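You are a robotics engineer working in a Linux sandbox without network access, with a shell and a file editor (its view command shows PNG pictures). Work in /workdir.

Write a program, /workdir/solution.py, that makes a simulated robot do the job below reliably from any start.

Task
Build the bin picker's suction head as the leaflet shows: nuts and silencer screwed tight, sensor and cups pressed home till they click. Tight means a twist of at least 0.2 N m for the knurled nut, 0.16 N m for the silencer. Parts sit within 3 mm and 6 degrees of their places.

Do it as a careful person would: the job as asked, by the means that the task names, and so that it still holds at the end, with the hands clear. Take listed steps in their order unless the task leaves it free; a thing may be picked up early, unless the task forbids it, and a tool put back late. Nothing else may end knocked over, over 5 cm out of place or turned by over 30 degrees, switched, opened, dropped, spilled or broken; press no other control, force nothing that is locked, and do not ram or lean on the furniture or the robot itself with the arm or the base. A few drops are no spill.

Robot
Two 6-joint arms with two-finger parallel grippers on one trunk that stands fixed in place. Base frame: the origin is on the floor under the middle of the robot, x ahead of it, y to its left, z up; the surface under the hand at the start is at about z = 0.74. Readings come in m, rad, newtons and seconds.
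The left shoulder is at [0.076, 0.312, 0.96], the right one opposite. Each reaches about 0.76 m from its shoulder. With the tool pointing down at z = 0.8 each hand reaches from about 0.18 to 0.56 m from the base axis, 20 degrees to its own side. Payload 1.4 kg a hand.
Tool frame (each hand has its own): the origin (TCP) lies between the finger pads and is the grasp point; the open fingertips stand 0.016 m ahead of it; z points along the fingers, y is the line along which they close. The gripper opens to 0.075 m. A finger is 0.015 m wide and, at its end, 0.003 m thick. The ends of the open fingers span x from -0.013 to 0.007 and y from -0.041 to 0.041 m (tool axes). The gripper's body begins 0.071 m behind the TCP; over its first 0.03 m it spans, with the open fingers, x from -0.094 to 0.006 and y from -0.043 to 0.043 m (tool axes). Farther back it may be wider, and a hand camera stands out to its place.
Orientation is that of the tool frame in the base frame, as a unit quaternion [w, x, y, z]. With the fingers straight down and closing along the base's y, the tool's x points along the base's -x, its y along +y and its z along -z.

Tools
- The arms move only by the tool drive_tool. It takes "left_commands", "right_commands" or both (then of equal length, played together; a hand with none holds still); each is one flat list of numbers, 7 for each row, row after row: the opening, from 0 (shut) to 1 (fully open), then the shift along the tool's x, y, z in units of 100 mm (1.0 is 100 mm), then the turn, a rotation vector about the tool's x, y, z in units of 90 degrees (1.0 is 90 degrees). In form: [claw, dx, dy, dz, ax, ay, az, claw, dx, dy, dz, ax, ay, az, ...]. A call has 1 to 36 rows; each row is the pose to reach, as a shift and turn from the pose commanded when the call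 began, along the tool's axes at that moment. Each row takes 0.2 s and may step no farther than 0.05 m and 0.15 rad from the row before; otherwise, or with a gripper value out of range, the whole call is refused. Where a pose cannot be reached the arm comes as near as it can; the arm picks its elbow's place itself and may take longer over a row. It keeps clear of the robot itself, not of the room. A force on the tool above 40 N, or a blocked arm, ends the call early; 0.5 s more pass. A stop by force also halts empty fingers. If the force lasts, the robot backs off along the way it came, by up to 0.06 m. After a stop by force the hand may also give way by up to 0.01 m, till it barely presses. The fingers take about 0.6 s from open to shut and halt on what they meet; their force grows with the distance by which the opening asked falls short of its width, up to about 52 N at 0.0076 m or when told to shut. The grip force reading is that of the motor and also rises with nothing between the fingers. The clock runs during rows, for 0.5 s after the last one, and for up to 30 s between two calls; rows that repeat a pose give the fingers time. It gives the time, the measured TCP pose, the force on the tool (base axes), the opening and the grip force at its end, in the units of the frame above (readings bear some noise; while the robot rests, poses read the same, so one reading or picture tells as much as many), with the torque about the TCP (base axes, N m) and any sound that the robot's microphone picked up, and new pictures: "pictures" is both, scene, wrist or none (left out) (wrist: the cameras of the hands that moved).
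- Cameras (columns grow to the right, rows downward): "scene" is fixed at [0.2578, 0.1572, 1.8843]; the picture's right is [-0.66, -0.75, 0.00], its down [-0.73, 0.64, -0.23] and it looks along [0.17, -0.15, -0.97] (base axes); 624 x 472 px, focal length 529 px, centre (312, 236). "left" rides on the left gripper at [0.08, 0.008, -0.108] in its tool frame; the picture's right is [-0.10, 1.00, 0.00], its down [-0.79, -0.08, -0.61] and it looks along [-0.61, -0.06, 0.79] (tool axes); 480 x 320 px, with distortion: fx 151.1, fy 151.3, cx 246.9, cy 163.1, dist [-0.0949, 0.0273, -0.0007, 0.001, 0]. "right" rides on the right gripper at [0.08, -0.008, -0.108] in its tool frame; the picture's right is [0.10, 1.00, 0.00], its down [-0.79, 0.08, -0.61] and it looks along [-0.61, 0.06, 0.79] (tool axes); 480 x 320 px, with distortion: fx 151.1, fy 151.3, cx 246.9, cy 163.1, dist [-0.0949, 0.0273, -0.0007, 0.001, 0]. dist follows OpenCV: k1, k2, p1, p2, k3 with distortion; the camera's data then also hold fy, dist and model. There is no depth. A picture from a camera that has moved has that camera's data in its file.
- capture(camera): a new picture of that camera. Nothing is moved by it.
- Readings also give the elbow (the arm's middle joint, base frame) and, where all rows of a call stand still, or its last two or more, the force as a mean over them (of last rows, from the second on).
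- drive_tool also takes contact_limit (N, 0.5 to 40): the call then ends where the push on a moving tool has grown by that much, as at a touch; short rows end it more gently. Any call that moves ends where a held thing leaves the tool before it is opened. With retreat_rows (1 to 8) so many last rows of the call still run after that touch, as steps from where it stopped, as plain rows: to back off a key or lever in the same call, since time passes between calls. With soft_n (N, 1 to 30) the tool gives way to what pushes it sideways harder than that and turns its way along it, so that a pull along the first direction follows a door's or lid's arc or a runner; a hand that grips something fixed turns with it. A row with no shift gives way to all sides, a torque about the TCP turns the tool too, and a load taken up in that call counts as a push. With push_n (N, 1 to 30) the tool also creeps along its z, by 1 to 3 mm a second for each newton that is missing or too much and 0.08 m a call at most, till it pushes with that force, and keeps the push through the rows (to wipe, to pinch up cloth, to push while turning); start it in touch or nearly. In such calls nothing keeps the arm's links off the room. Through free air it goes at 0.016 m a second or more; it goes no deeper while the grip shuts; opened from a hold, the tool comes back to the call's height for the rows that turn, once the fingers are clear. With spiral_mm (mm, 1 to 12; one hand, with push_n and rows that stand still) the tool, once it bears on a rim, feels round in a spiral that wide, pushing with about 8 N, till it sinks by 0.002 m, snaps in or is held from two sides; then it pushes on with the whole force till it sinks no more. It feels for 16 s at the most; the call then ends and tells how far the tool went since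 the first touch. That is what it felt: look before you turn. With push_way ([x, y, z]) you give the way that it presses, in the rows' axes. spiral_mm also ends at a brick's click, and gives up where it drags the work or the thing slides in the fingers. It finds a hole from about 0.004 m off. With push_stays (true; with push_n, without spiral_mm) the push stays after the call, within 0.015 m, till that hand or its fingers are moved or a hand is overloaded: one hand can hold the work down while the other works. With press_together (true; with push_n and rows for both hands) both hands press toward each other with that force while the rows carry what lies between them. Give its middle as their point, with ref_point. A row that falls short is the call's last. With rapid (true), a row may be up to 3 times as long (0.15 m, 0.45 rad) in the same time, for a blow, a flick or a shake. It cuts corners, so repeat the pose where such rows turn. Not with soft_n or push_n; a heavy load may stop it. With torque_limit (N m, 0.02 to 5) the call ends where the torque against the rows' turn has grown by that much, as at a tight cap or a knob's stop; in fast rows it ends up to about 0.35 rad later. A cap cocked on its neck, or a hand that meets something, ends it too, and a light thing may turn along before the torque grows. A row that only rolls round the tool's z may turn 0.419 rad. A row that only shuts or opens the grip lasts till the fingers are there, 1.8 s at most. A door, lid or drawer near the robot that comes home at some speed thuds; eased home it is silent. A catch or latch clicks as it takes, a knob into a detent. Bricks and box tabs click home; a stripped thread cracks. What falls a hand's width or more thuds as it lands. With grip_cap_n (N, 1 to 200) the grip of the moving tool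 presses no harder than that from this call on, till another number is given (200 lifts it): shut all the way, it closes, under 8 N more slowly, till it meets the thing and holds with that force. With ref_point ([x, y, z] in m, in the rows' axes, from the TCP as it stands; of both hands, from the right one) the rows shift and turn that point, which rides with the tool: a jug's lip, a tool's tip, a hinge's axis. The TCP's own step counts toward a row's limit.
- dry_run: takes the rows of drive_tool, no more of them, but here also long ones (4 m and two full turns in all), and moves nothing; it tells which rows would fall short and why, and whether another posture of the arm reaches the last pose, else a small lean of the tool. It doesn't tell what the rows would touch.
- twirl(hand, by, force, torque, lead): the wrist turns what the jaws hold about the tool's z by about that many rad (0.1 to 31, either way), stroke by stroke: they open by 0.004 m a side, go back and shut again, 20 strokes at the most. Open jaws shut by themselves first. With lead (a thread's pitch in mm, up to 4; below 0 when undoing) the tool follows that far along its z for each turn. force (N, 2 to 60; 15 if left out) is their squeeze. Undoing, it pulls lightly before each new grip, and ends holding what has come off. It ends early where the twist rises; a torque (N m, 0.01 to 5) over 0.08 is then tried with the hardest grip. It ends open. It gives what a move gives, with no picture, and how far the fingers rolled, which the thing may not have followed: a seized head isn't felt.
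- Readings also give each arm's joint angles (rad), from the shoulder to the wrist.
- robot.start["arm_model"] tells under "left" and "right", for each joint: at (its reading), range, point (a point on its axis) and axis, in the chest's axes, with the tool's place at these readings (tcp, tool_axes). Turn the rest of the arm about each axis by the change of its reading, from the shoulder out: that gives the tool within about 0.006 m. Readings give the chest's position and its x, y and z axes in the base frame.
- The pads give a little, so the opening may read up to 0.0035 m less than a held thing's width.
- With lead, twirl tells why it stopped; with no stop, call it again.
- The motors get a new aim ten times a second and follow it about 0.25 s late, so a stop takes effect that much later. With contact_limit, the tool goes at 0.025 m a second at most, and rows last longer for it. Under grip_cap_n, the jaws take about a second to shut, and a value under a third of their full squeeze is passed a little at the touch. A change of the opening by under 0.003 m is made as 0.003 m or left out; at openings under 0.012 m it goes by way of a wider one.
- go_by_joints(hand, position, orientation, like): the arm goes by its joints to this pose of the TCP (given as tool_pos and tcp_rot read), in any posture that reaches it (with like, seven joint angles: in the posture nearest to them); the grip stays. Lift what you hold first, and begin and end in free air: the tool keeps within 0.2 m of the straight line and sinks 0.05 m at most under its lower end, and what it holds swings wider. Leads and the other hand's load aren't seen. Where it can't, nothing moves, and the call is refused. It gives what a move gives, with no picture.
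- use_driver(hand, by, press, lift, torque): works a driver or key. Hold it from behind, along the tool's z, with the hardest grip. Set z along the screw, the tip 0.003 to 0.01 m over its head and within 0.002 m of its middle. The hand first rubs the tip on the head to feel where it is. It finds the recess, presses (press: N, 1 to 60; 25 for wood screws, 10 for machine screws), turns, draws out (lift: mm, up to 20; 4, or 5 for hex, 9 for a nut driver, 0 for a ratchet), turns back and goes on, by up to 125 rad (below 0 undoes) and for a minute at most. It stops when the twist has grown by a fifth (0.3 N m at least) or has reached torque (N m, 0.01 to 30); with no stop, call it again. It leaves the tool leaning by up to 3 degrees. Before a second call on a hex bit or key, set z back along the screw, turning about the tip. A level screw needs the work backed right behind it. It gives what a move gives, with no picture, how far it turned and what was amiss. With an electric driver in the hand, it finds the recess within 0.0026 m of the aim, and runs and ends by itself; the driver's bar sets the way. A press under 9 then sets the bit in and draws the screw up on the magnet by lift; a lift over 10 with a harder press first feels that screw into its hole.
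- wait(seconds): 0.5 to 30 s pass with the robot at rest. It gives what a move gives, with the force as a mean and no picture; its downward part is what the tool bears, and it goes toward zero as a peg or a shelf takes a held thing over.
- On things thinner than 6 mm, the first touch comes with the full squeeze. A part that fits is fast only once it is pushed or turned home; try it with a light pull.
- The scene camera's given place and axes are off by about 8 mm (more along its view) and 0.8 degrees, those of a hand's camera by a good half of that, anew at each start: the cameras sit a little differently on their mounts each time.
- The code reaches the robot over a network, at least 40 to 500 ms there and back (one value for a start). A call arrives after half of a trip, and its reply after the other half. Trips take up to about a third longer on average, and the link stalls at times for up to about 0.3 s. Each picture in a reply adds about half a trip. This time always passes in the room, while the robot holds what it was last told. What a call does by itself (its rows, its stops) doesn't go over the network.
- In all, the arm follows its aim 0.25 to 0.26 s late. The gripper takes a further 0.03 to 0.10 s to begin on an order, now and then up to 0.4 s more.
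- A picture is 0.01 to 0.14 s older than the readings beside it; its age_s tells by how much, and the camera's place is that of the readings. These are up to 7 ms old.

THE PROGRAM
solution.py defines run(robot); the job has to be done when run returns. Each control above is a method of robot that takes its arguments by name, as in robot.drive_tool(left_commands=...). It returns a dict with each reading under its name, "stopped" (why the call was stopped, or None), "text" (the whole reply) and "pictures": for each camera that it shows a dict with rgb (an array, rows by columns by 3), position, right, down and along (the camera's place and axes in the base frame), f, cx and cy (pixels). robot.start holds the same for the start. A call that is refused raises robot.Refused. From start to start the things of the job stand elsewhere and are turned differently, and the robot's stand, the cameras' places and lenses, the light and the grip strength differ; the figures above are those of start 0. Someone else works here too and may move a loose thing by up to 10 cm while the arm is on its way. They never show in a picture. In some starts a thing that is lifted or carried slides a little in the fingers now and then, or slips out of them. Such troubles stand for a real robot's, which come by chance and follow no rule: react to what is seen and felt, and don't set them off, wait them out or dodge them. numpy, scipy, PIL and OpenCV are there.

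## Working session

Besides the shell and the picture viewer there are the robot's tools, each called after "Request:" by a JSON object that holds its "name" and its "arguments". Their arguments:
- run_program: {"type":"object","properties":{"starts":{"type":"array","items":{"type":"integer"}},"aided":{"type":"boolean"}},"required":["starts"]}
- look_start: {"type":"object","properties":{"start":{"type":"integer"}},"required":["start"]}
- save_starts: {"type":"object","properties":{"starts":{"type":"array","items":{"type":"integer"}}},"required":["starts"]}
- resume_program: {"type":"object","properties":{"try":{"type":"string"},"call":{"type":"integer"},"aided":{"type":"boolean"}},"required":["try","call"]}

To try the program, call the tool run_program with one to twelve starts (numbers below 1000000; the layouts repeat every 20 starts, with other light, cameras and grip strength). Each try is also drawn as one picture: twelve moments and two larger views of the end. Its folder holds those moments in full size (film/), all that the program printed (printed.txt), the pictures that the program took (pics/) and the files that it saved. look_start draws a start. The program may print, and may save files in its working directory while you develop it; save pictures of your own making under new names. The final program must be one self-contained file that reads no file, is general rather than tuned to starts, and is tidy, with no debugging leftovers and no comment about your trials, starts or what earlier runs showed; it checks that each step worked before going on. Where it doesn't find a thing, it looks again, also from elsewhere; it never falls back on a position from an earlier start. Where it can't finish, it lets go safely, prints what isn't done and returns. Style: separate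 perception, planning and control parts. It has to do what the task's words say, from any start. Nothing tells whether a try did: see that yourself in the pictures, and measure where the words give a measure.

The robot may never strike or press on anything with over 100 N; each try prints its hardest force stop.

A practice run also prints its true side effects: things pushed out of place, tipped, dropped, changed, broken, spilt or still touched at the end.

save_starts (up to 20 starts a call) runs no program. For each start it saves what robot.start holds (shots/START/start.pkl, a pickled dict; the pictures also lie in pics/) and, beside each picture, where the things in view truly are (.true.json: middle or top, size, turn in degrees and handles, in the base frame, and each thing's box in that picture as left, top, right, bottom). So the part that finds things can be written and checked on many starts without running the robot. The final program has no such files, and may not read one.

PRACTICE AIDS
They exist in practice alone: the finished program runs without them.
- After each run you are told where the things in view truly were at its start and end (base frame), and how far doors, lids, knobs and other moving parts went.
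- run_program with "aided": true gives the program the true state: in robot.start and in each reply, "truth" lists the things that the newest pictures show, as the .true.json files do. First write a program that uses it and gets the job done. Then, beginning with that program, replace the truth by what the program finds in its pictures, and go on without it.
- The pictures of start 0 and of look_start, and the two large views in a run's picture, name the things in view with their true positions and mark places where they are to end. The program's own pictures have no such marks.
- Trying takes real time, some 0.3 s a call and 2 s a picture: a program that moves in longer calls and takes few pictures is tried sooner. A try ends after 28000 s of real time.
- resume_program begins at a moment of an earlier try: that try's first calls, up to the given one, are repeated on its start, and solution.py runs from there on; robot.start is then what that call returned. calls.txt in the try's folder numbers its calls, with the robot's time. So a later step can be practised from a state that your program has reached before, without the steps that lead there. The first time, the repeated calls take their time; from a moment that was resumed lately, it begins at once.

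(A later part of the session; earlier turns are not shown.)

```bash
cd /workdir && cat src/e_planning.py src/d_bench.py
```

```text
# ======================================================================================
# Planning: what an arm can reach, and with which attitude the hand is clear of the things
# ======================================================================================

class Arm:
    """The arm's kinematics in its working posture (elbow up)."""
    SHOULDER, UPPER, FORE, BEND, WRIST = 20.0, 263.8, 252.2, 0.2402, 74.0
    WRIST_IN_TOOL = np.array([-44.0, 0.0, -166.3])
    STIFFNESS = np.array([75, 72, 70, 13, 10, 10]) * 1000.0     # N mm per rad
    FRICTION = np.array([2.2, 8, 6, 5, 3.5, 2]) / 1000          # rad by which each joint trails its aim

    def __init__(self, start, side):
        self.base = (np.array(start['chest position']) + np.array(start['arm_model'][side]['point'][0]) * [1, 1, 0]) * 1000
        self.drift = Drift(self)
        self.span = 513.0       # the farthest from the shoulder that the knuckle may go

    def solve(self, T):
        """The joints' axes, a point on each, and the least angle by which they keep off their limits."""
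        wrist, finger = carry(T, self.WRIST_IN_TOOL), T[:3, 2]
        out = (wrist - self.base) * [1, 1, 0]
        out /= norm(out)
        side = np.cross(UP, out)
        forward = np.cross(finger, side)
        forward /= norm(forward)
        shoulder = self.base + self.SHOULDER * out
        knuckle = wrist + self.WRIST * np.cross(forward, side)
        r, z = (knuckle - shoulder) @ out, knuckle[2] - shoulder[2]
        cosine = (r * r + z * z - self.UPPER ** 2 - self.FORE ** 2) / (2 * self.UPPER * self.FORE)
        fold = np.arccos(np.clip(cosine, -1, 1))
        lift = np.arctan2(r, z) - np.arctan2(self.FORE * np.sin(fold), self.UPPER + self.FORE * np.cos(fold))
        elbow = shoulder + self.UPPER * (np.sin(lift) * out + np.cos(lift) * UP)
        pitch = np.pi - np.arctan2(forward[2], forward @ out) - lift - fold - self.BEND
        roll = np.arctan2(T[:3, 1] @ forward, -T[:3, 0] @ forward)
        stretch = (self.span - np.hypot(r, z)) / 65
        margin = min(stretch, 2.7 - fold, 1.536 - abs(pitch), 2.06 - abs(roll), 2.05 - lift, 1.5 + lift)
        return (np.array([UP, side, side, side, forward, finger]),
                np.array([self.base, shoulder, elbow, knuckle, wrist, wrist]), margin)

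    def margin(self, T):
        return self.solve(twisted(T, -self.drift.trend(T)))[2]

    def azimuth(self, T):
        x, y, _ = carry(T, self.WRIST_IN_TOOL) - self.base
        return np.arctan2(y, x)

    def bearing(self, place):
        return np.arctan2(place[1] - self.base[1], place[0] - self.base[0])

    def jacobian(self, T):
        axes, points, _ = self.solve(T)
        return np.r_[np.cross(axes, T[:3, 3] - points).T, axes.T]

    def aim_for(self, T, before, force, point):
        """The aim that brings the soft joints from before to T and makes them exert the force at the point."""
        axes, points, _ = self.solve(T)
        motion = np.linalg.lstsq(self.jacobian(T), difference(T, before), rcond=None)[0]
        angles = (self.FRICTION * np.tanh(motion / self.FRICTION)
                  + (np.cross(point - points, force) * axes).sum(1) / self.STIFFNESS)
        for axis, pivot, angle in zip(axes[::-1], points[::-1], angles[::-1]):
            T = twisted(T, np.r_[0, 0, 0, axis * angle], pivot)
        return T


class Drift:
    """Learns, from the camera, how far the hand truly lies from where the motors read it.

    A Gaussian process: offsets of the joints, the tool and the bench, sag under the arm's weight and the
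    first joint's play, plus what nearby poses and recent looks have in common.
    """
    PLAY = 0.0045
    SPREAD = np.r_[[0.02] * 3, [0.035] * 3, [3.0] * 3, [0.03] * 3, [0.015] * 3, 0.001, [4.0] * 3]
    UNIT = np.r_[[1.0] * 3, [0.004] * 3]

    def __init__(self, arm):
        self.arm, self.looks, self.weights, self.causes = arm, [], np.zeros(0), np.zeros(len(self.SPREAD))

    def describe(self, T, lag):
        _, points, _ = self.arm.solve(T)
        J, frame = self.arm.jacobian(T), np.kron(np.eye(2), T[:3, :3])
        lever = np.linalg.norm((carry(T, (-30, 0, -110)) - points[1:4])[:, :2], axis=1) / 400
        features = np.c_[J, frame, J[:, 1:4] * lever, J[:, 0] * lag / self.PLAY * 2, np.eye(6, 3)]
        features = features * self.SPREAD / self.UNIT[:, None]
        return features, np.r_[T[:3, 3], carry(T, (0, 0, -150)), carry(T, (80, 0, 0))], J[:, 0] * lag

    @staticmethod
    def covariance(a, b, looks_apart):
        common = 1.5 ** 2 * np.exp(-0.5 * (norm(a[1] - b[1]) / 150) ** 2)
        common += 0.8 ** 2 * np.exp(-norm(a[1] - b[1]) / 60 - looks_apart / 3)
        return a[0] @ b[0].T + common * np.eye(6)

    def learn(self, read, lag, true):
        at = self.describe(read, lag)
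        self.looks = self.looks[-39:] + [(at, (difference(true, read) - at[2]) / self.UNIT)]
        K = np.block([[self.covariance(a, b, abs(i - j)) for j, (b, _) in enumerate(self.looks)]
                      for i, (a, _) in enumerate(self.looks)])
        self.weights = np.linalg.solve(K + 0.02 * np.eye(len(K)), np.concatenate([seen for _, seen in self.looks]))
        self.causes = np.vstack([at[0] for at, _ in self.looks]).T @ self.weights

    def trend(self, read):
        """The offset, roughly and quickly."""
        return self.describe(read, 0)[0] @ self.causes * self.UNIT

    def offset(self, read, lag):
        at = self.describe(read, lag)
        if not self.looks:
            return at[2]
        k = np.hstack([self.covariance(at, b, len(self.looks) - 1 - j) for j, (b, _) in enumerate(self.looks)])
        return at[2] + k @ self.weights * self.UNIT


def gaps(points, things):
    """How near the points come to the table and to each solid of the things (negative inside)."""
    found = [points[:, 2].min() - TABLE]
    for thing in things:
        local = carry(inverse(thing.T), points)
        found += [(local @ shape.planes[:, :3].T + shape.planes[:, 3]).max(1).min()
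                  for shape in thing.shapes if shape.planes is not None]
    return np.array(found)


def span_to(thing, place):
    """How far the place is from the thing's middle line, seen from above."""
    x, y, _ = (place - thing.place) @ rot(UP * yaw_of(thing.T))
    return np.hypot(x, max(abs(y) - HALF_LENGTHS.get(thing.kind, 0), 0))


def near(things, place, radius):
    return [thing for thing in things if span_to(thing, place) < radius]


PINCH = np.array([1.0, 0.0, 11.0])


def pinching(place, heading, lean):
    """The tool's pose with the middle of the fingertips' pads at the place."""
    axes = tool_axes(heading, lean)
    return pose(place - axes @ PINCH, axes)


def swing(place, lean, start, end):
    """The tool's poses on its way round the vertical through the place, from one heading to another."""
    n = max(int(np.ceil(abs(end - start) / 0.135)), 1)
    return [pinching(place, heading, lean) for heading in np.linspace(start, end, n + 1)[1:]]


def awkwardness(arm, T, points, obstacles, rise=30):
    """A cost for the hand working at T: near the joints' limits or near the obstacles it is high."""
    margin = min(arm.margin(T), arm.margin(shifted(T, UP * rise)))
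    if margin < 0.1:
        return np.inf
    gap = gaps(carry(T, points), obstacles)
    return (40 * max(0.45 - margin, 0) ** 2 + 0.1 * np.sum(np.maximum(6 - gap, 0) ** 2)
            + 20 * np.sum(np.maximum(1 - gap, 0)))


def best_heading(arm, place, lean, opening, obstacles):
    """The cost and the tool's pose of the best way to pinch at the place with this lean."""
    points, obstacles, options = gripper_points(opening), near(obstacles, place, 150), []
    for swing in np.arange(-90, 91, 10) * DEG:
        T = pinching(place, arm.bearing(place) + swing, lean)
        options.append((awkwardness(arm, T, points, obstacles) + 1.5 * swing ** 2, T))
    return min(options, key=lambda option: option[0])


def plan_transfer(arm, source, target, openings, obstacles):
    """The cost, the tool's pose for taking a round thing, and the lean and heading for leaving it upright."""
    options = []
    for lean in np.arange(15, 55, 3) * DEG:
        (a, A), (b, B) = (best_heading(arm, place, lean, opening, obstacles)
                          for place, opening in zip((source, target), openings))
        options.append((a + b + 4 * lean ** 2, A, lean, [yaw_of(B)]))
    return min(options, key=lambda option: option[0])


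def plan_reach_over(arm, place, heading, opening, obstacles):
    """The cost and the tool's pose for pinching close behind an obstacle, at full stretch and with the pads' near edges."""
    points, obstacles, options = gripper_points(opening), near(obstacles, place, 150), []
    for lean in np.arange(10, 31) * DEG:
        for beyond in range(10):
            T = pinching(place + rot(UP * heading)[:, 0] * beyond, heading, lean)
            tight = max(1 - gaps(carry(T, points), obstacles).min(), 0)
            options.append((beyond + 10 * tight ** 2 + 100 * max(0.17 - arm.margin(T), 0), T))
    return min(options, key=lambda option: option[0])


def plan_strokes(arm, place, lean, opening, obstacles):
    """The cost, and the first and last heading, of clockwise strokes about the vertical through the place."""
    points, obstacles = gripper_points(opening), near(obstacles, place, 150)
    headings = arm.bearing(place) + np.arange(70, -71, -10) * DEG
    costs = [awkwardness(arm, pinching(place, heading, lean), points, obstacles) for heading in headings]
    return min((max(costs[i:i + n + 1]) + 25 / n + 0.02 * abs(i + n / 2 - 7), headings[i], headings[i + n])
               for n in range(3, 11) for i in range(len(headings) - n))


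def plan_screwing(arm, source, target, opening, obstacles):
    """The cost, the tool's pose for taking a round thing, and the lean and headings for screwing it down."""
    options = []
    for lean in np.arange(18, 49, 3) * DEG:
        (a, grasp), (b, *headings) = (plan(arm, place, lean, opening, obstacles)
                                      for plan, place in ((best_heading, source), (plan_strokes, target)))
        options.append((a + b + 4 * lean ** 2, grasp, lean, headings))
    return min(options, key=lambda option: option[0])


def plan_long_transfer(arm, thing, target, spot, opening, obstacles):
    """The cost and the tool's pose for pinching a long thing lengthwise, with the fingertips' corners at a spot on it."""
    options, points = [], gripper_points(opening)
    for lean in np.arange(20, 61, 2.5) * DEG:
        axes = tool_axes(0, lean)
        relative = pose(spot - axes @ (FINGER_FRONT, 0, 16), axes)
        cost = sum(awkwardness(arm, T @ relative, points, near(obstacles, T[:3, 3], 250), 45) for T in (thing.T, target))
        options.append((cost + 2 * lean ** 2, thing.T @ relative))
    return min(options, key=lambda option: option[0])


LEAN_FORWARD, LEAN_BACK = 48 * DEG, -36 * DEG     # the most that the hand can lean close over the table


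def plan_tipping_grasp(arm, nut, place, opening, obstacles):
    """The cost and the tool's pose for taking a nut so that tipping it back brings its collar down as far as may be."""
    points, obstacles, options = gripper_points(opening), near(obstacles, place, 200), []
    headings = ([(yaw_of(nut.T) + turn * DEG, cost) for turn, cost in ((0, 0), (180, 12), (90, 15), (-90, 15))] if nut.lying
                else [(heading, -np.cos(heading)) for heading in np.arange(-120, 121, 10) * DEG])
    for heading, cost in headings:
        for lean in np.arange(LEAN_FORWARD, 10 * DEG, -6 * DEG):
            T = pinching(place, heading, lean)
            options.append((cost + awkwardness(arm, T, points, obstacles) + 20 * (LEAN_FORWARD - lean), T))
    return min(options, key=lambda option: option[0])


def plan_tipping_spot(arm, place, opening, obstacles):
    """A clear spot near the place, and a heading at which the hand can lean both ways over it."""
    points, side, options = gripper_points(opening), np.sign(arm.base[1]), []
    for x in range(345, 406, 30):
        for y in range(0, 251, 25):
            spot = np.array([x, side * y, TABLE])
            crowding = sum(max(70 - span_to(thing, spot), 0) for thing in obstacles)
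            for swing in np.array([-85, -75, -65, 55, 65, 75, 85]) * DEG:
                heading = arm.bearing(spot) + side * swing
                cost = max(awkwardness(arm, pinching(spot + UP * 12, heading, lean), points, near(obstacles, spot, 200))
                           for lean in (LEAN_FORWARD, LEAN_BACK))
                options.append((cost + crowding - 3 * np.cos(heading) + norm(spot - place) / 200, spot, heading))
    return min(options, key=lambda option: option[0])[1:]


def resting(nut, T, spot):
    """The stance and the pose in which the nut comes to rest at the spot when it is let go turned like T."""
    x, y, z = T[:3, :3] @ STANCES[nut.stance]
    return 'nut' if z < -0.7 else 'upturned nut' if z > 0.7 else 'lying nut', pose(spot, rot(UP * np.arctan2(y, x)))


def within_reach(arm, T, margin=0.2):
    """T, or the nearest pose that the arm reaches on the way to the shoulder, if need be in an easier attitude."""
    back = (arm.base - T[:3, 3]) * [1, 1, 0]
    ease = rotvec(tool_axes(arm.bearing(T[:3, 3]), 20 * DEG) @ T[:3, :3].T)
    for twist in (np.r_[200 * back / norm(back), 0, 0, 0], np.r_[60 * back / norm(back), ease]):
        for part in np.arange(40) / 40:
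            trial = twisted(T, part * twist)
            if arm.margin(trial) > margin:
                return trial
    return T


def route(arm, start, goal, points, obstacles, room=18):
    """Poses that lead up from the start, over the obstacles and down to the goal."""
    way = [start] + between(start, goal, 25, 0.2)
    height = max(start[2, 3], goal[2, 3])
    if norm(difference(goal, start)[:2]) > 60:
        height = max(height, TABLE + 55 - (points @ start[2, :3]).min())
    while height < 1000 and any(
            gaps(carry(shifted(T, UP * (height - T[2, 3])), points), near(obstacles, T[:3, 3], 220)).min() < room for T in way):
        height += 8
    over = [within_reach(arm, shifted(T, UP * (height - T[2, 3]))) for T in [start] + between(start, goal, 90, 0.28)]
    return over + [goal]


def hand_points(opening, load=None, grip=None):
    """Points on the hand and on the underside of its load, in the tool frame."""
    points = gripper_points(opening)
    if load is None:
        return points
    half = HALF_LENGTHS.get(load.kind)
    foot = ([(x, y, 0) for x in (-28, 0, 28) for y in np.linspace(-half, half, 17)] if half
            else np.r_[circle(8)[0] * 15, [(0, 0, 0)]])
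    return np.r_[points, carry(grip, foot)]


# ======================================================================================
# Perception: what is known of the bench
# ======================================================================================

# How many of each kind there are and how high over the table they are kept, in the order in which they are sought.
KIT = {'manifold': (1, 0), 'gasket': (1, 14), 'plate': (1, 14), 'large cup': (2, 6), 'small cup': (2, 6),
       'rack': (1, 0), 'tray': (1, 0), 'sensor': (1, 4), 'nozzle': (1, 4), 'filter': (4, 4),
       'silencer': (1, 0), 'nut': (2, 0)}
RACKED = ('sensor', 'nozzle', 'filter')
CUPS = ('large cup', 'small cup')


class Bench:
    def __init__(self):
        self.things, self.last_view = [], None
        self.dropped = set()    # the kinds of which one may have fallen over

    def all(self, kind):
        return [thing for thing in self.things if thing.kind == kind]

    def one(self, kind):
        return self.all(kind)[0]

    def others(self, thing):
        return [other for other in self.things if other is not thing]

    def around(self, hand, radius=280):
        return [thing for thing in near(self.things, hand.true[:3, 3], radius) if thing is not hand.load]

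    def missing(self):
        return [kind for kind, (count, _) in KIT.items() if len(self.all(kind)) < count]

    def mapped(self):
        return all(self.all(kind) for kind in FIXTURES)

    def fixture_near(self, place):
        return min((thing for thing in self.things if thing.kind in FIXTURES), key=lambda thing: span_to(thing, place))

    # ---- finding ---------------------------------------------------------------------

    def survey(self, views):
        """Maps the bench afresh from views whose poses are only roughly known. Returns those that could be placed."""
        self.things = []
        if not self.find_manifold(views):
            return []
        for slack, kinds in ((0.08, ()), (0.2, ('gasket', 'plate')), (0.3, KIT)):
            qualities = [align(view, self.things, {}, (0.1, 0.2, 0))[0] for view in views]
            placed = [view for view, quality in zip(views, qualities) if quality > max(max(qualities) - slack, 0.4)]
            self.refine(placed)
            self.seek(placed, kinds)
        self.refine(placed)
        self.seek(placed)
        return placed

    def find_manifold(self, views):
        guesses = [(score, view, T) for view in views for score, T in Chart(view).guesses('manifold', TABLE, 1) if score > 0.4]
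        if not guesses:
            return False
        best = yaw_of(max(guesses, key=lambda guess: guess[0])[2])
        place = np.median([T[:3, 3] for _, _, T in guesses], axis=0)
        yaw = best + np.median([wrap(2 * (yaw_of(T) - best)) / 2 for _, _, T in guesses])
        ways = [Thing('manifold', pose(place, rot(UP * (yaw + turn)))) for turn in (0, np.pi)]
        qualities = [np.mean([align(view, [thing], {}, (0.1, 0.2))[0] for _, view, _ in guesses]) for thing in ways]
        if max(qualities) > 0.4:
            self.things.append(ways[int(np.argmax(qualities))])
        return bool(self.things)

    def refine(self, views):
        """Fits all cameras and things to all the views at once."""
        if views:
            fit(views, self.things, {thing: (20, 20, 0, 0, 0, 0.1 * thing.long) for thing in self.things}, (3, 2, 1.5, 1.5))

    def seek(self, views, kinds=KIT):
        """Adds the missing things that the views show."""
        kinds = [kind for kind in self.missing() if kind in kinds]
        bulky = [thing for thing in self.things if thing.kind in ('manifold', 'gasket', 'plate')]
        charts = [Chart(view, bulky) for view in views if kinds]
        for kind in kinds:
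            for guesses in self.guesses(kind, charts):
                for thing in self.confirm(kind, guesses, views):
                    if kind in self.missing() and self.has_room(thing):
                        self.things.append(thing)
                if kind not in self.missing():
                    break
            if kind in self.missing() and kind in self.dropped and kind in FALLEN:
                self.seek_fallen(kind, charts[-1], views[-1])
        for cup in (thing for thing in self.things if thing.kind in CUPS and not thing.fitted):
            if any(span_to(tray, cup.place) > 30 for tray in self.all('tray')):
                cup.T = shifted(cup.T, UP * (TABLE - cup.place[2]))

    def guesses(self, kind, charts):
        """Lists of scores and poses: first for where such a thing is kept, then for the bare table."""
        count, floor = KIT[kind]
        if kind in RACKED:
            yield [(0.6, rack.T @ pose((0, y, floor))) for rack in self.all('rack') for y in RACK_SLOTS]
        for floor in [0] if kind in RACKED else [floor, 0] if kind in ('gasket', 'plate') else [floor]:
            found = [guess for chart in charts for guess in chart.guesses(kind, TABLE + floor, 2 + 3 * count)]
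            yield sorted(found, key=lambda guess: -guess[0])

    def has_room(self, thing):
        half = HALF_LENGTHS.get(thing.kind, 0)
        inside = [(0, y, z) for y in np.arange(-half, half + 1, 8) for z in (10 if thing.kind in RACKED else 2, thing.height - 1)]
        return gaps(carry(thing.T, inside), near(self.things, thing.place, half + 40)).min() > 0.5

    def confirm(self, kind, guesses, views):
        """The things whose colours and edges the views show at or near the guessed poses, the clearest first."""
        found, tried = [], []
        for score, T in guesses:
            thing, slotted = Thing(kind, T), kind in RACKED and T[2, 3] > TABLE + 2
            doubt, reaches = (((15, 15, 0, 0, 0, 0.05), (8, 5, 3, 2, 1.5)) if thing.long else
                              ((1, 1, 0, 0, 0, 0), (2, 1.5)) if slotted else ((6, 6, 0, 0, 0, 0), (4, 2.5, 1.5)))
            if self.has_room(thing) and all(norm(thing.place - place) > 5 + 10 * thing.long for place in tried):
                tried.append(thing.place)
                support = fit(views, [thing], {thing: doubt}, reaches, near(self.things, thing.place, 200), steady=True)
                tried.append(thing.place)
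                shown = share(support[thing], 150 if thing.long else 35)
                if shown > 0.5 and (thing.long or shown + score > 1.05):
                    found.append((shown + score, thing))
        return [thing for _, thing in sorted(found, key=lambda pair: -pair[0])]

    # ---- things that have fallen over ------------------------------------------------

    def clearance(self, thing):
        """How high a round thing is over the table and the flat fixtures."""
        points = carry(thing.T, np.outer(np.linspace(0, thing.height, 9), UP))
        floor = np.zeros(len(points))
        for fixture in (other for other in self.things if other.kind in FIXTURES):
            local = carry(inverse(fixture.T), points)[:, :2]
            for block in (shape for shape in fixture.shapes if isinstance(shape, Block) and shape.top < 15):
                floor = np.maximum(floor, block.top * ((local > block.low[:2]) & (local < block.high[:2])).all(1))
        return (points[:, 2] - TABLE - floor).min() - thing.radius * np.sin(tilt_of(thing.T))

    def bring_down(self, thing, way=-UP):
        """Moves the thing along the way till it rests on what is under it."""
        for _ in range(2):
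            thing.T = shifted(thing.T, way * self.clearance(thing) / -way[2])
        return thing

    def ways_to_lie(self, kind, point, level, eye):
        """Such a thing in each attitude in which it can rest, with that level of its axis on the line of sight to the point."""
        def lying(yaw, tilt):
            axes = rot(UP * yaw) @ rot([0, tilt * DEG, 0])
            return self.bring_down(Thing(kind, pose(point - level * axes[:, 2], axes), tilt > 0), point - eye)

        found = [lying(0, 0), lying(0, 180)]
        for yaw in np.arange(0, 360, 30) * DEG:
            options = [lying(yaw, tilt) for tilt in (64, 77, 90, 103, 116)]
            found += [thing for thing in options if thing.middle[2] < min(other.middle[2] for other in options) + 1]
        return found

    def fit_attitude(self, options, view, others):
        """How well the view shows the one of the things that suits it best, and that thing."""
        found = []
        for thing in options:
            doubt = (6, 6, 0.8, *np.array([0.04, 0.04, 0.3]) * thing.fallen)
            for reaches in ((6, 4), (2.5, 1.5)):
                support = fit([view], [thing], {thing: doubt}, reaches, others, (0, 0, thing.height / 2), steady=True)
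                self.bring_down(thing, thing.middle - view.eye)
            found.append((share(support[thing], 35), thing))
        return max(found, key=lambda pair: pair[0])

    def seek_fallen(self, kind, chart, view):
        found = []
        for score, T in chart.guesses(kind, TABLE, 6, fallen=True):
            point, others = T[:3, 3] + UP * FALLEN_PATCHES[kind][3], near(self.things, T[:3, 3], 200)
            if score > 0.3 and all(thing.long or span_to(thing, point) > 15 for thing in others):
                level = 41 if kind == 'sensor' else Thing(kind, T).height / 2
                shown, thing = self.fit_attitude(self.ways_to_lie(kind, point, level, view.eye), view, others)
                if shown > 0.5 and shown + score > 1.15 and self.has_room(thing):
                    found.append((shown + score, thing))
        self.things += [thing for _, thing in sorted(found, key=lambda pair: -pair[0])[:1]]

    def rests_otherwise(self, hand, thing, shown):
        """Whether the hand's newest picture shows a dropped thing better in another attitude, which it is then given."""
        view = self.last_view
        if thing.fitted or thing.kind not in self.dropped or thing.kind not in FALLEN or view.picture is not hand.picture:
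            return False
        options = self.ways_to_lie(thing.kind, thing.middle, thing.height / 2, view.eye)
        better, other = self.fit_attitude(options, view, near(self.others(thing), thing.place, 200))
        if other.axis @ thing.axis > 0.96 or better < max(shown + 0.05, 0.5):
            return False
        thing.become(other)
        return True

    # ---- tracking --------------------------------------------------------------------

    def look(self, hand, loose=None):
        """Finds from its newest picture where the hand is, measured from the nearest fixture.

        The things in loose (with their doubts) are located afresh. Returns how well each thing showed,
        or nothing if the picture is not recognised.
        """
        loose = loose or {}
        anchor = self.fixture_near(next((thing.place for thing in loose), hand.true[:3, 3]))
        things = [thing for thing in self.things if thing is anchor or thing in loose or thing in self.around(hand)]
        doubts = {thing: (2, 2, 0, 0, 0, 0.01 * thing.long) for thing in things
                  if thing is not anchor and not (thing.fitted and anchor.kind == 'manifold')} | loose
        view = hand.view((4, 4, 4, 0.02, 0.02, 0.02))
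        quality, support, found = align(view, things, doubts, (0, 0.05, 0.12))
        if quality < 0.56:
            return {}
        hand.seen_at(view)
        self.last_view = view
        for thing in loose:
            if share(support[thing]) > 0.4:
                thing.T = found[thing]
        return {thing: share(counts) for thing, counts in support.items()}

    def hides(self, hand, thing):
        """Whether other things keep the hand's camera from seeing this one."""
        return len(Edges(hand.view((0,) * 6), [thing], self.others(thing)).points) < 10

    def inspect_load(self, hand, doubt, slide=0.0, reaches=(3, 2, 1.5)):
        """Finds from its newest picture how the load lies in the fingers. Returns how well it showed, and that.

        The doubt is along the hand's heading, along its jaws and upward, about a pose that has slid down by so much.
        """
        frame = inverse(pose(hand.true[:3, 3], rot(UP * yaw_of(hand.true))))
        load, *others = (Thing(thing.kind, frame @ thing.T, thing.fallen) for thing in [hand.load, *self.around(hand)])
        load.T = shifted(load.T, -UP * slide)
        view = View(hand.picture, frame @ hand.true @ hand.mount, gain=hand.gain,
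                    riders=[(gripper_solids(hand.width), inverse(hand.mount))])
        support = fit([view], [load], {load: doubt}, reaches, others, carry(inverse(hand.grip), PINCH))
        return share(support[load]), inverse(frame @ hand.true) @ load.T
```

```bash
cd /workdir && cat src/a_geometry.py src/b_models.py src/f_control.py
```

```text
"""Builds the bin picker's suction head with two arms, guided by their wrist cameras.

Lengths are in millimetres, angles in radians unless named otherwise, poses are 4 x 4 matrices
in the robot's base frame.
"""
import cv2
import numpy as np
from scipy.spatial import ConvexHull
from scipy.spatial.transform import Rotation

DEG = np.pi / 180
UP = np.array([0.0, 0.0, 1.0])
TABLE = 740.0


class Trouble(Exception):
    """A step did not work."""


class Stopped(Trouble):
    """An arm did not get to the end of its move."""


class Lost(Trouble):
    """A thing is no longer at the place where it was believed to be."""

    def __init__(self, message, place):
        super().__init__(message)
        self.place = place


# ======================================================================================
# Geometry
# ======================================================================================

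def rot(vector):
    return cv2.Rodrigues(np.asarray(vector, float))[0]


def rotvec(matrix):
    return Rotation.from_matrix(matrix).as_rotvec()


def pose(place=(0, 0, 0), axes=np.eye(3)):
    T = np.eye(4)
    T[:3, :3], T[:3, 3] = axes, place
    return T


def inverse(T):
    return pose(-T[:3, :3].T @ T[:3, 3], T[:3, :3].T)


def carry(T, points):
    return np.asarray(points, float) @ T[:3, :3].T + T[:3, 3]


def shifted(T, shift):
    return pose(T[:3, 3] + shift, T[:3, :3])


def twisted(T, twist, pivot=None):
    """T turned by twist[3:] about the pivot (its own origin by default), then shifted by twist[:3]."""
    pivot = T[:3, 3] if pivot is None else pivot
    R = rot(twist[3:])
    return pose(pivot + R @ (T[:3, 3] - pivot) + twist[:3], R @ T[:3, :3])


def turned(T, angle, pivot):
    """T turned about the vertical through the pivot."""
    return twisted(T, np.r_[0, 0, 0, 0, 0, angle], pivot)


def difference(A, B):
    """The twist that takes B to A."""
    return np.r_[A[:3, 3] - B[:3, 3], rotvec(A[:3, :3] @ B[:3, :3].T)]


def norm(vector):
    return float(np.linalg.norm(vector))


def wrap(angle):
    return (angle + np.pi) % (2 * np.pi) - np.pi


def yaw_of(T):
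    return np.arctan2(-T[0, 1], T[1, 1])


def tilt_of(T):
    return np.arccos(np.clip(T[2, 2], -1, 1))


def tool_axes(heading, lean):
    """Fingers down, leaning forward along the heading, with the jaws closing level."""
    return rot(UP * heading) @ rot([0, -lean, 0]) @ np.diag([-1.0, 1.0, -1.0])


def between(A, B, step, turn):
    """Poses along the straight way from A (left out) to B."""
    twist = difference(B, A)
    n = int(max(1, np.ceil(norm(twist[:3]) / step), np.ceil(norm(twist[3:]) / turn)))
    return [twisted(A, twist * k / n) for k in range(1, n + 1)]


# ======================================================================================
# Shapes of the things. A shape has bounding planes (if it is solid) and yields edges as seen
# from an eye: points, their tangents, outward directions, a tint and whether each one shows.
# A tint is the mix of red, green and blue that is higher inside the edge than outside it.
# ======================================================================================

TINTS = dict(blue=(-1, 0, 1), red=(1, -1.4, 0), white=(0, 0, 1), green=(-1, 0.5, -0.2), yellow=(0, 1, -1),
             amber=(0.25, 0.4, -1), dark=(-1, 0, 0), brass=(0.4, -0.2, -1), hole=(-0.3, -0.5, -0.7),
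             bright=(0.3, 0.4, 0.4), grey=(-1, 0, 1), rim=(1, -0.4, 0), pale=(0, 1, 0))


def circle(n):
    angle = (np.arange(n) + 0.5) * 2 * np.pi / n
    outward = np.c_[np.cos(angle), np.sin(angle), np.zeros(n)]
    return outward, np.cross(UP, outward)


def segment(a, b, outward, tint, n, shows=True):
    way = b - a
    return (a + np.outer((np.arange(n) + 0.5) / n, way), np.tile(way / norm(way), (n, 1)),
            np.tile(outward, (n, 1)), tint, np.full(n, shows))


class Block:
    def __init__(self, low, high, tint=None, crease=None, foot=True):
        self.low, self.high = np.array(low, float), np.array(high, float)
        self.tint, self.crease, self.foot = tint, crease, foot
        self.planes = np.r_[np.c_[np.eye(3), -self.high], np.c_[-np.eye(3), self.low]]
        self.top = self.high[2]

    def edges(self, eye):
        found, axes = [], np.eye(3)
        for a in range(3 if self.tint else 0):
            b, c = (a + 1) % 3, (a + 2) % 3
            length = self.high[a] - self.low[a]
            for sb, sc in ((-1, -1), (-1, 1), (1, -1), (1, 1)):
                start = self.low.copy()
                start[b] = self.high[b] if sb > 0 else self.low[b]
                start[c] = self.high[c] if sc > 0 else self.low[c]
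                faces = int((eye[b] - start[b]) * sb > 0) + int((eye[c] - start[c]) * sc > 0)
                upper = a != 2 and start[2] == self.top
                outward, n = sb * axes[b] + sc * axes[c], int(np.clip(length / 6, 2, 44))
                if faces == 1 and (upper or self.foot):
                    found.append(segment(start, start + length * axes[a], outward, self.tint, n))
                elif faces == 2 and upper and self.crease:
                    found.append(segment(start, start + length * axes[a], outward * [1, 1, -1], self.crease, n))
        return found


class Round:
    """An upright cylinder or cone."""

    def __init__(self, y, z0, z1, r0, r1=None, tint=None, foot=False, cap=True, n=20):
        self.centre = np.array([0.0, y, 0.0])
        self.z0, self.top, self.r0, self.r1 = z0, z1, r0, r0 if r1 is None else r1
        self.tint, self.foot, self.cap = tint, foot, cap
        self.slope = (self.r0 - self.r1) / (z1 - z0)
        self.outward, self.tangent = circle(n)
        around = circle(16)[0][:, :2]
        sides = np.c_[around, np.full(16, self.slope), -around[:, 1] * y - 0.99 * r0 - self.slope * z0]
        self.planes = np.r_[sides / np.hypot(1, self.slope), [[0, 0, 1, -z1], [0, 0, -1, z0]]]

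    def edges(self, eye):
        if not self.tint:
            return []
        eye, found = eye - self.centre, []
        for z, r, up, wanted in ((self.top, self.r1, 1, self.cap), (self.z0, self.r0, -1, self.foot)):
            if wanted:
                rim = self.outward * r + UP * z
                facing = ((eye - rim) * (self.outward + self.slope * UP)).sum(1) > 0
                found.append((rim + self.centre, self.tangent, self.outward + up * UP, self.tint,
                              facing != ((eye[2] - z) * up > 0)))
        graze = (self.r0 - self.slope * (eye[2] - self.z0)) / max(np.hypot(eye[0], eye[1]), 1e-6)
        for side in (-1, 1) if abs(graze) < 1 else ():
            angle = np.arctan2(eye[1], eye[0]) + side * np.arccos(graze)
            out = np.array([np.cos(angle), np.sin(angle), 0])
            found.append(segment(self.centre + out * self.r0 + UP * self.z0, self.centre + out * self.r1 + UP * self.top,
                                 out, self.tint, int(np.clip((self.top - self.z0) / 2.5, 2, 8))))
        return found


class Ring:
    """A level circle on a face that looks up or down (tint inside, or outside if inward), or round a wall
    (tint away from wall's sign)."""
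    planes = None

    def __init__(self, y, z, r, tint, inward=False, wall=0, face=1, n=20):
        self.outward, self.tangent = circle(n)
        self.points = self.outward * r + [0, y, z]
        self.tint, self.inward, self.wall, self.face = tint, inward, wall, face

    def edges(self, eye):
        sight = eye - self.points
        if self.wall:
            facing = (sight * self.outward).sum(1) > 0.25 * np.linalg.norm(sight[:, :2], axis=1)
            return [(self.points, self.tangent, np.tile(UP * self.wall, (len(sight), 1)), self.tint, facing)]
        return [(self.points, self.tangent, -self.outward if self.inward else self.outward, self.tint,
                 sight[:, 2] * self.face > 0)]


class Line:
    planes = None

    def __init__(self, a, b, outward, tint, n):
        self.edge = segment(np.array(a, float), np.array(b, float), outward, tint, n)

    def edges(self, eye):
        return [self.edge]


class Hull:
    def __init__(self, points):
        self.planes = np.unique(np.round(ConvexHull(np.array(points, float)).equations, 6), axis=0)

    def edges(self, eye):
        return []


# Every model has its origin at the middle of its foot and its long side along y.
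DECK = 64.0
POCKETS = (-60, -20, 20, 60)
STUDS = (-104, 104)
STUD_TOP = DECK + 30
PORT, PORT_TOP = 160, DECK + 7.6
SOCKET = -160
RACK_SLOTS = (-105, -63, -21, 21, 63, 105)

MODELS = {
    'manifold': [Block((-26.6, -181.7, 34.4), (26.6, 181.7, DECK), 'blue'),
                 *[Ring(y, DECK, 9.3, 'hole') for y in POCKETS], Ring(SOCKET, DECK, 9.1, 'hole'),
                 *[Round(y, DECK, STUD_TOP, 4) for y in STUDS],
                 Round(PORT, DECK, PORT_TOP, 10.7, tint='brass'), Ring(PORT, PORT_TOP, 6.7, 'dark'),
                 Block((-55, -81, 0), (55, 81, 5)), Round(0, 5, 34.4, 30), Block((-8, 181, 40), (8, 206, 57))],
    'rack': [Block((-25.7, -127.6, 0), (25.7, 127.6, 4), 'dark'),
             Block((-15.1, -120, 4), (15.1, 120, 11.9), 'dark', 'bright', foot=False)],
    'tray': [Block((-25.9, -115.1, 0), (25.9, 115.1, 5.1), 'dark')],
    'gasket': [Block((-28, -120, 0), (28, 120, 4), 'red'), *[Ring(y, 4, 10.3, 'rim', True, n=28) for y in POCKETS],
               *[Ring(y, 4, 4.5, 'rim', True, n=16) for y in STUDS]],
    'plate': [Block((-27.9, -120.2, 0), (27.9, 120.2, 16.2), 'white'), *[Ring(y, 16.2, 4.4, 'hole', n=12) for y in STUDS],
              *[Round(y, 19.2, 30, 4, tint='brass', n=8) for y in POCKETS],
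              *[Round(y, 16.2, 19.2, 6, tint='brass', foot=True, n=12) for y in POCKETS]],
    'filter': [Round(0, 0, 3.6, 8.6, tint='hole', foot=True, cap=False), Ring(0, 3.6, 8.6, 'bright', wall=-1),
               Round(0, 3.6, 22.3, 8.8, tint='pale', cap=False), Ring(0, 22.3, 8.6, 'bright', wall=1),
               Round(0, 22.3, 26, 8.8, 7.8, tint='hole')],
    'nozzle': [Round(0, 0, 40, 6.4, tint='brass', n=12), Ring(0, 40.5, 2.8, 'dark', n=10)],
    'sensor': [Round(0, 0, 37, 8.8), Round(0, 37, 44.3, 8.7, tint='yellow'), Ring(0, 37, 8.7, 'yellow', wall=-1),
               Ring(0, 44.4, 5.3, 'yellow', True, n=12)],
    'nut': [Round(0, 0, 4, 9), Round(0, 4, 15.3, 13.8, tint='grey', n=14), Ring(0, 15, 13.3, 'bright', wall=-1),
            Ring(0, 16.4, 8.9, 'brass'), Ring(0, 16.1, 4.2, 'dark', n=10)],
    'silencer': [Round(0, 0, 33, 15.7, tint='hole', foot=True), Round(0, 33, 35.5, 15.7, 14.3, tint='hole'),
                 Ring(0, 36, 10.9, 'rim')],
    'large cup': [Round(0, 0, 11, 8.8, tint='green', foot=True, cap=False), Round(0, 13, 33, 16),
                  Round(0, 33, 34, 18, tint='green', n=28)],
    'small cup': [Round(0, 0, 11, 8.8, tint='amber', foot=True, cap=False), Round(0, 13, 33, 12),
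                  Round(0, 33, 34, 13.6, tint='amber', n=28)],
}


def fallen_cup(radius, tint):
    return [Round(0, 0, 11, 8.8, tint=tint, foot=True, cap=False), Ring(0, -0.1, 4, 'hole', face=-1, n=10),
            Round(0, 11, 15, 9, radius - 0.5, tint=tint, n=28), Round(0, 15, 33, radius - 2),
            Round(0, 33, 34, radius, tint=tint, n=28)]


# The round things with the edges that show when they lie on their sides or upside down.
FALLEN = {
    'filter': [Round(0, 0, 3.6, 8.6, tint='hole', foot=True, cap=False), Ring(0, 3.6, 8.6, 'bright', wall=-1),
               Round(0, 3.6, 22.3, 8.8, tint='grey', cap=False), Ring(0, 22.3, 8.6, 'bright', wall=1),
               Round(0, 22.3, 26, 8.6, tint='hole')],
    'nozzle': [Round(0, 0, 40, 6.4, tint='brass', foot=True, n=12), Ring(0, 40.5, 2.8, 'dark', n=10),
               Ring(0, -0.5, 2.8, 'dark', face=-1, n=10), *[Ring(0, 8.6 + 0.9 * way, 6.5, 'dark', wall=way) for way in (-1, 1)]],
    'sensor': [Round(0, 0, 37, 8.3, tint='grey', foot=True, cap=False), Round(0, 37, 44.3, 8.9, tint='yellow'),
               Ring(0, 37, 8.7, 'yellow', wall=-1), Ring(0, 44.4, 5.3, 'yellow', True, n=12)],
    'nut': [Round(0, 4, 15.3, 13.7, tint='grey', foot=True), Ring(0, 16.2, 8.9, 'brass', n=16), Ring(0, 16.1, 4.2, 'dark', n=8),
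            Round(0, 0, 4, 9, tint='brass', foot=True, cap=False, n=16), Ring(0, 4, 9, 'brass', wall=1, n=16),
            Ring(0, -0.1, 4.2, 'dark', face=-1, n=8)],
    'silencer': MODELS['silencer'],
    'large cup': fallen_cup(18, 'green'),
    'small cup': fallen_cup(13.6, 'amber'),
}
HALF_LENGTHS = {'manifold': 200, 'rack': 128, 'tray': 115, 'gasket': 120, 'plate': 120}
FIXTURES = ('manifold', 'rack', 'tray')


class Thing:
    def __init__(self, kind, T, fallen=False, shapes=None):
        self.kind, self.T, self.fallen = kind, T, fallen
        self.shapes = shapes or (FALLEN if fallen else MODELS)[kind]
        self.rest = T                   # where it was last taken from
        self.fitted = False             # it sits on the manifold

    def become(self, other):
        self.T, self.fallen, self.shapes = other.T, other.fallen, other.shapes

    @property
    def axis(self):
        return self.T[:3, 2]

    @property
    def middle(self):
        return carry(self.T, (0, 0, self.height / 2))

    @property
    def radius(self):
        return max(shape.r0 for shape in self.shapes if isinstance(shape, Round))

    @property
    def place(self):
        return self.T[:3, 3]

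    @property
    def long(self):
        return self.kind in HALF_LENGTHS

    @property
    def height(self):
        return max(shape.top for shape in self.shapes if shape.planes is not None)


# The gripper in its tool frame. A finger's sections: z, back edge's x, thickness.
FINGER = ((16, -5, 3), (-4, -19, 5.6), (-16, -27, 8.4), (-30, -37, 15), (-46, -55, 21), (-66, -92, 23))
FINGER_FRONT = 7.0


def gripper_solids(width, margin=1.5):
    solids = [Block((-96, -47, -200), (8, 47, -60))]
    for side in (-1, 1):
        for sections in (FINGER[:3], FINGER[2:5], FINGER[4:]):
            solids.append(Hull([(x, side * (width / 2 + y), z + margin * (z > 0)) for z, back, thick in sections
                                for x in (back - margin, FINGER_FRONT + margin) for y in (-margin / 2, thick + margin)]))
    return solids


def finger_outline(width):
    """The fingers' edges as their own camera sees them."""
    lines = []
    for side in (-1, 1):
        outer = [(FINGER_FRONT, side * (width / 2 + y), z)
                 for y, z in ((2.52, 14), (3.95, 6), (5.61, -4), (8.37, -16), (14.73, -30))]
        inner = [(x, side * width / 2, z) for x, z in ((-4.58, 14.5), (-14.29, 4), (-24.66, -12), (-35.82, -30))]
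        lines += [Line(a, b, (0, side, 0), 'dark', 5) for a, b in zip(outer, outer[1:])]
        lines += [Line(a, b, (0, -side, 0), 'dark', 5) for a, b in zip(inner, inner[1:])]
        lines.append(Line((6, side * (width / 2 + 0.5), 16), (6, side * (width / 2 + 2), 16), UP, 'dark', 2))
    return lines


def gripper_points(width):
    """Points all over the fingers, the gripper's body and the camera, for clearance checks."""
    z, back, thick = np.array(FINGER[::-1], float).T
    points = []
    for level in (16, 13, 10, 6, 2, -3, -9, -16, -24, -33, -44, -55, -66):
        for x in np.linspace(np.interp(level, z, back), FINGER_FRONT, 4 if level > 0 else 7):
            points += [(x, side * (width / 2 + y), level) for side in (-1, 1) for y in (0, np.interp(level, z, thick))]
    points += [(x, y, level) for x in np.linspace(-94, 8, 8) for y in np.linspace(-45, 45, 7) for level in (-66, -100)]
    points += [(x, y, level) for x in (30, 50, 65, 80, 96) for y in (-24, -8, 8, 24) for level in (-96 - 10 * (x < 60), -125)]
    return np.array(points, float)


# ======================================================================================
# Control: one hand, where it truly is, and how it moves
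# ======================================================================================

class Leg:
    """A stretch of a move: to a true pose (None stays), pressing with a force, with the jaws at an opening."""

    def __init__(self, goal=None, force=None, opening=None, step=45, turn=0.14, rest=0):
        self.goal, self.force, self.opening = goal, force, opening
        self.step, self.turn, self.rest = step, turn, rest


def turning(place, lean, start, end, force=None):
    """The legs that take the pinching fingers round the vertical through the place, from one heading to another."""
    return [Leg(T, force, turn=0.149) for T in swing(place, lean, start, end)] + [Leg(rest=1)]


class Hand:
    FULL = 75.0     # the jaws' widest opening
    SAG = 9.0       # how far the hand comes to rest below the pose that the robot holds as commanded

    def __init__(self, robot, side):
        self.robot, self.side = robot, side
        self.arm = Arm(robot.start, side)
        self.drift = self.arm.drift
        self.lag = 0.0                      # of the first joint's link behind its motor
        self.load, self.grip = None, None   # the held thing and its pose in the tool frame
        self.weight, self.held_width = 0.0, 0.0
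        self.clicks = 0                     # things heard snapping home, less those heard popping off
        self.take(robot.start)
        self.aim, self.opening = self.read, self.width
        self.aim_checks = 0
        self.mount = inverse(self.read) @ picture_pose(self.picture)
        self.gain = 1.0

    def take(self, reply, way=None):
        w, x, y, z = reply[self.side + '_tcp_rot']
        self.read = pose(np.array(reply[self.side + '_tool_pos']) * 1000, Rotation.from_quat([x, y, z, w]).as_matrix())
        if way is not None:
            self.lag = self.lag_after([*way, self.read])
        self.reply, self.picture = reply, reply.get('pictures', {}).get(self.side)
        self.width = reply[self.side + '_width'] * 1000
        self.force = np.array(reply.get(self.side + '_mean force', reply[self.side + '_wrist_force']))
        self.moment = np.array(reply[self.side + '_moment'])
        heard = str(reply.get('heard'))
        self.clicks += ('snap' in heard or 'click' in heard) - ('pop' in heard)
        self.put(twisted(self.read, self.drift.offset(self.read, self.lag)))

    def put(self, true):
        self.true = true
        if self.load:
            self.load.T = true @ self.grip

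    def hold(self, thing, grip, weight):
        self.load, self.grip, self.weight, self.held_width = thing, grip, weight, self.width

    def let_go(self):
        self.load, self.weight = None, 0.0

    @property
    def emptied(self):
        return self.load is not None and self.width < 0.55 * self.held_width

    def lag_after(self, readings):
        lag = self.lag
        for step in np.diff([self.arm.azimuth(T) for T in readings]):
            lag = np.clip(lag - step, -Drift.PLAY / 2, Drift.PLAY / 2)
        return lag

    def reading_for(self, goal, way=()):
        """What the motors will read when the hand truly is at the goal."""
        wanted = twisted(goal, difference(self.read, self.true))
        for _ in range(2):
            lag = self.lag_after([self.read, *way, wanted])
            wanted = twisted(wanted, difference(goal, twisted(wanted, self.drift.offset(wanted, lag))))
        return wanted

    def follow(self, legs, picture=False, **options):
        """Runs the legs in one go. Returns the reading that the last leg should end with."""
        aims, openings, way = [self.aim], [self.opening], [self.read]
        for leg in legs:
            wanted = way[-1] if leg.goal is None else self.reading_for(leg.goal, way[1:])
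            point = carry(wanted @ self.grip, (0, 0, 0)) if self.load else carry(wanted, PINCH)
            aim = aims[-1] if leg.goal is None and leg.force is None else self.arm.aim_for(
                wanted, way[-1], UP * self.weight + (0 if leg.force is None else np.array(leg.force)), point)
            rows = between(aims[-1], aim, leg.step, leg.turn) + [aim] * leg.rest
            aims, way = aims + rows, way + [wanted]
            openings += [openings[-1] if leg.opening is None else leg.opening] * len(rows)
        for first in range(1, len(aims), 36):
            rows, last = [], min(first + 36, len(aims))
            for T, opening in zip(aims[first:last], openings[first:last]):
                step = inverse(self.aim) @ T
                rows += [np.clip(opening / self.FULL, 0, 1), *(step[:3, 3] / 100), *(rotvec(step[:3, :3]) / (90 * DEG))]
            reply = self.robot.drive_tool(**{self.side + '_commands': [float(x) for x in rows]},
                                          pictures='wrist' if picture and last == len(aims) else 'none', **options)
            self.aim, self.opening = aims[last - 1], openings[last - 1]
            self.take(reply, way[:-1])
            short = 'out of reach' in reply['text']
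            if short or reply['stopped']:
                self.aim, self.aim_checks = shifted(self.read, -UP * self.SAG * bool(reply['stopped'])), 0
                self.arm.span -= 4 * short
                raise Stopped(f"the {self.side} arm was stopped: {reply['stopped'] or 'out of reach'}")
            if self.emptied:
                raise Trouble(f'the {self.load.kind} has left the {self.side} hand')
        return way[-1]

    def travel(self, legs, picture=False):
        """Follows legs that end in free air, where the reading shows how well the aim is known."""
        wanted = self.follow(legs, picture)
        self.aim_checks += 1
        self.aim = twisted(self.aim, difference(self.read, wanted) * max(1 / (self.aim_checks + 0.3), 0.25))

    def view(self, doubt):
        """The newest picture, with the gripper and its load as what hides things in it."""
        riders = [(gripper_solids(self.width), inverse(self.mount))]
        if self.load:
            riders.append((self.load.shapes, inverse(self.mount) @ self.grip))
        view = View(self.picture, self.true @ self.mount, doubt, self.true[:3, 3], self.gain, riders)
        view.reading = self.read, self.lag
        return view

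    def seen_at(self, view):
        """Learns from one of its views whose pose has been fitted."""
        true = view.T @ inverse(self.mount)
        self.drift.learn(*view.reading, true)
        self.put(true if view.picture is self.picture else twisted(self.read, self.drift.offset(self.read, self.lag)))
```

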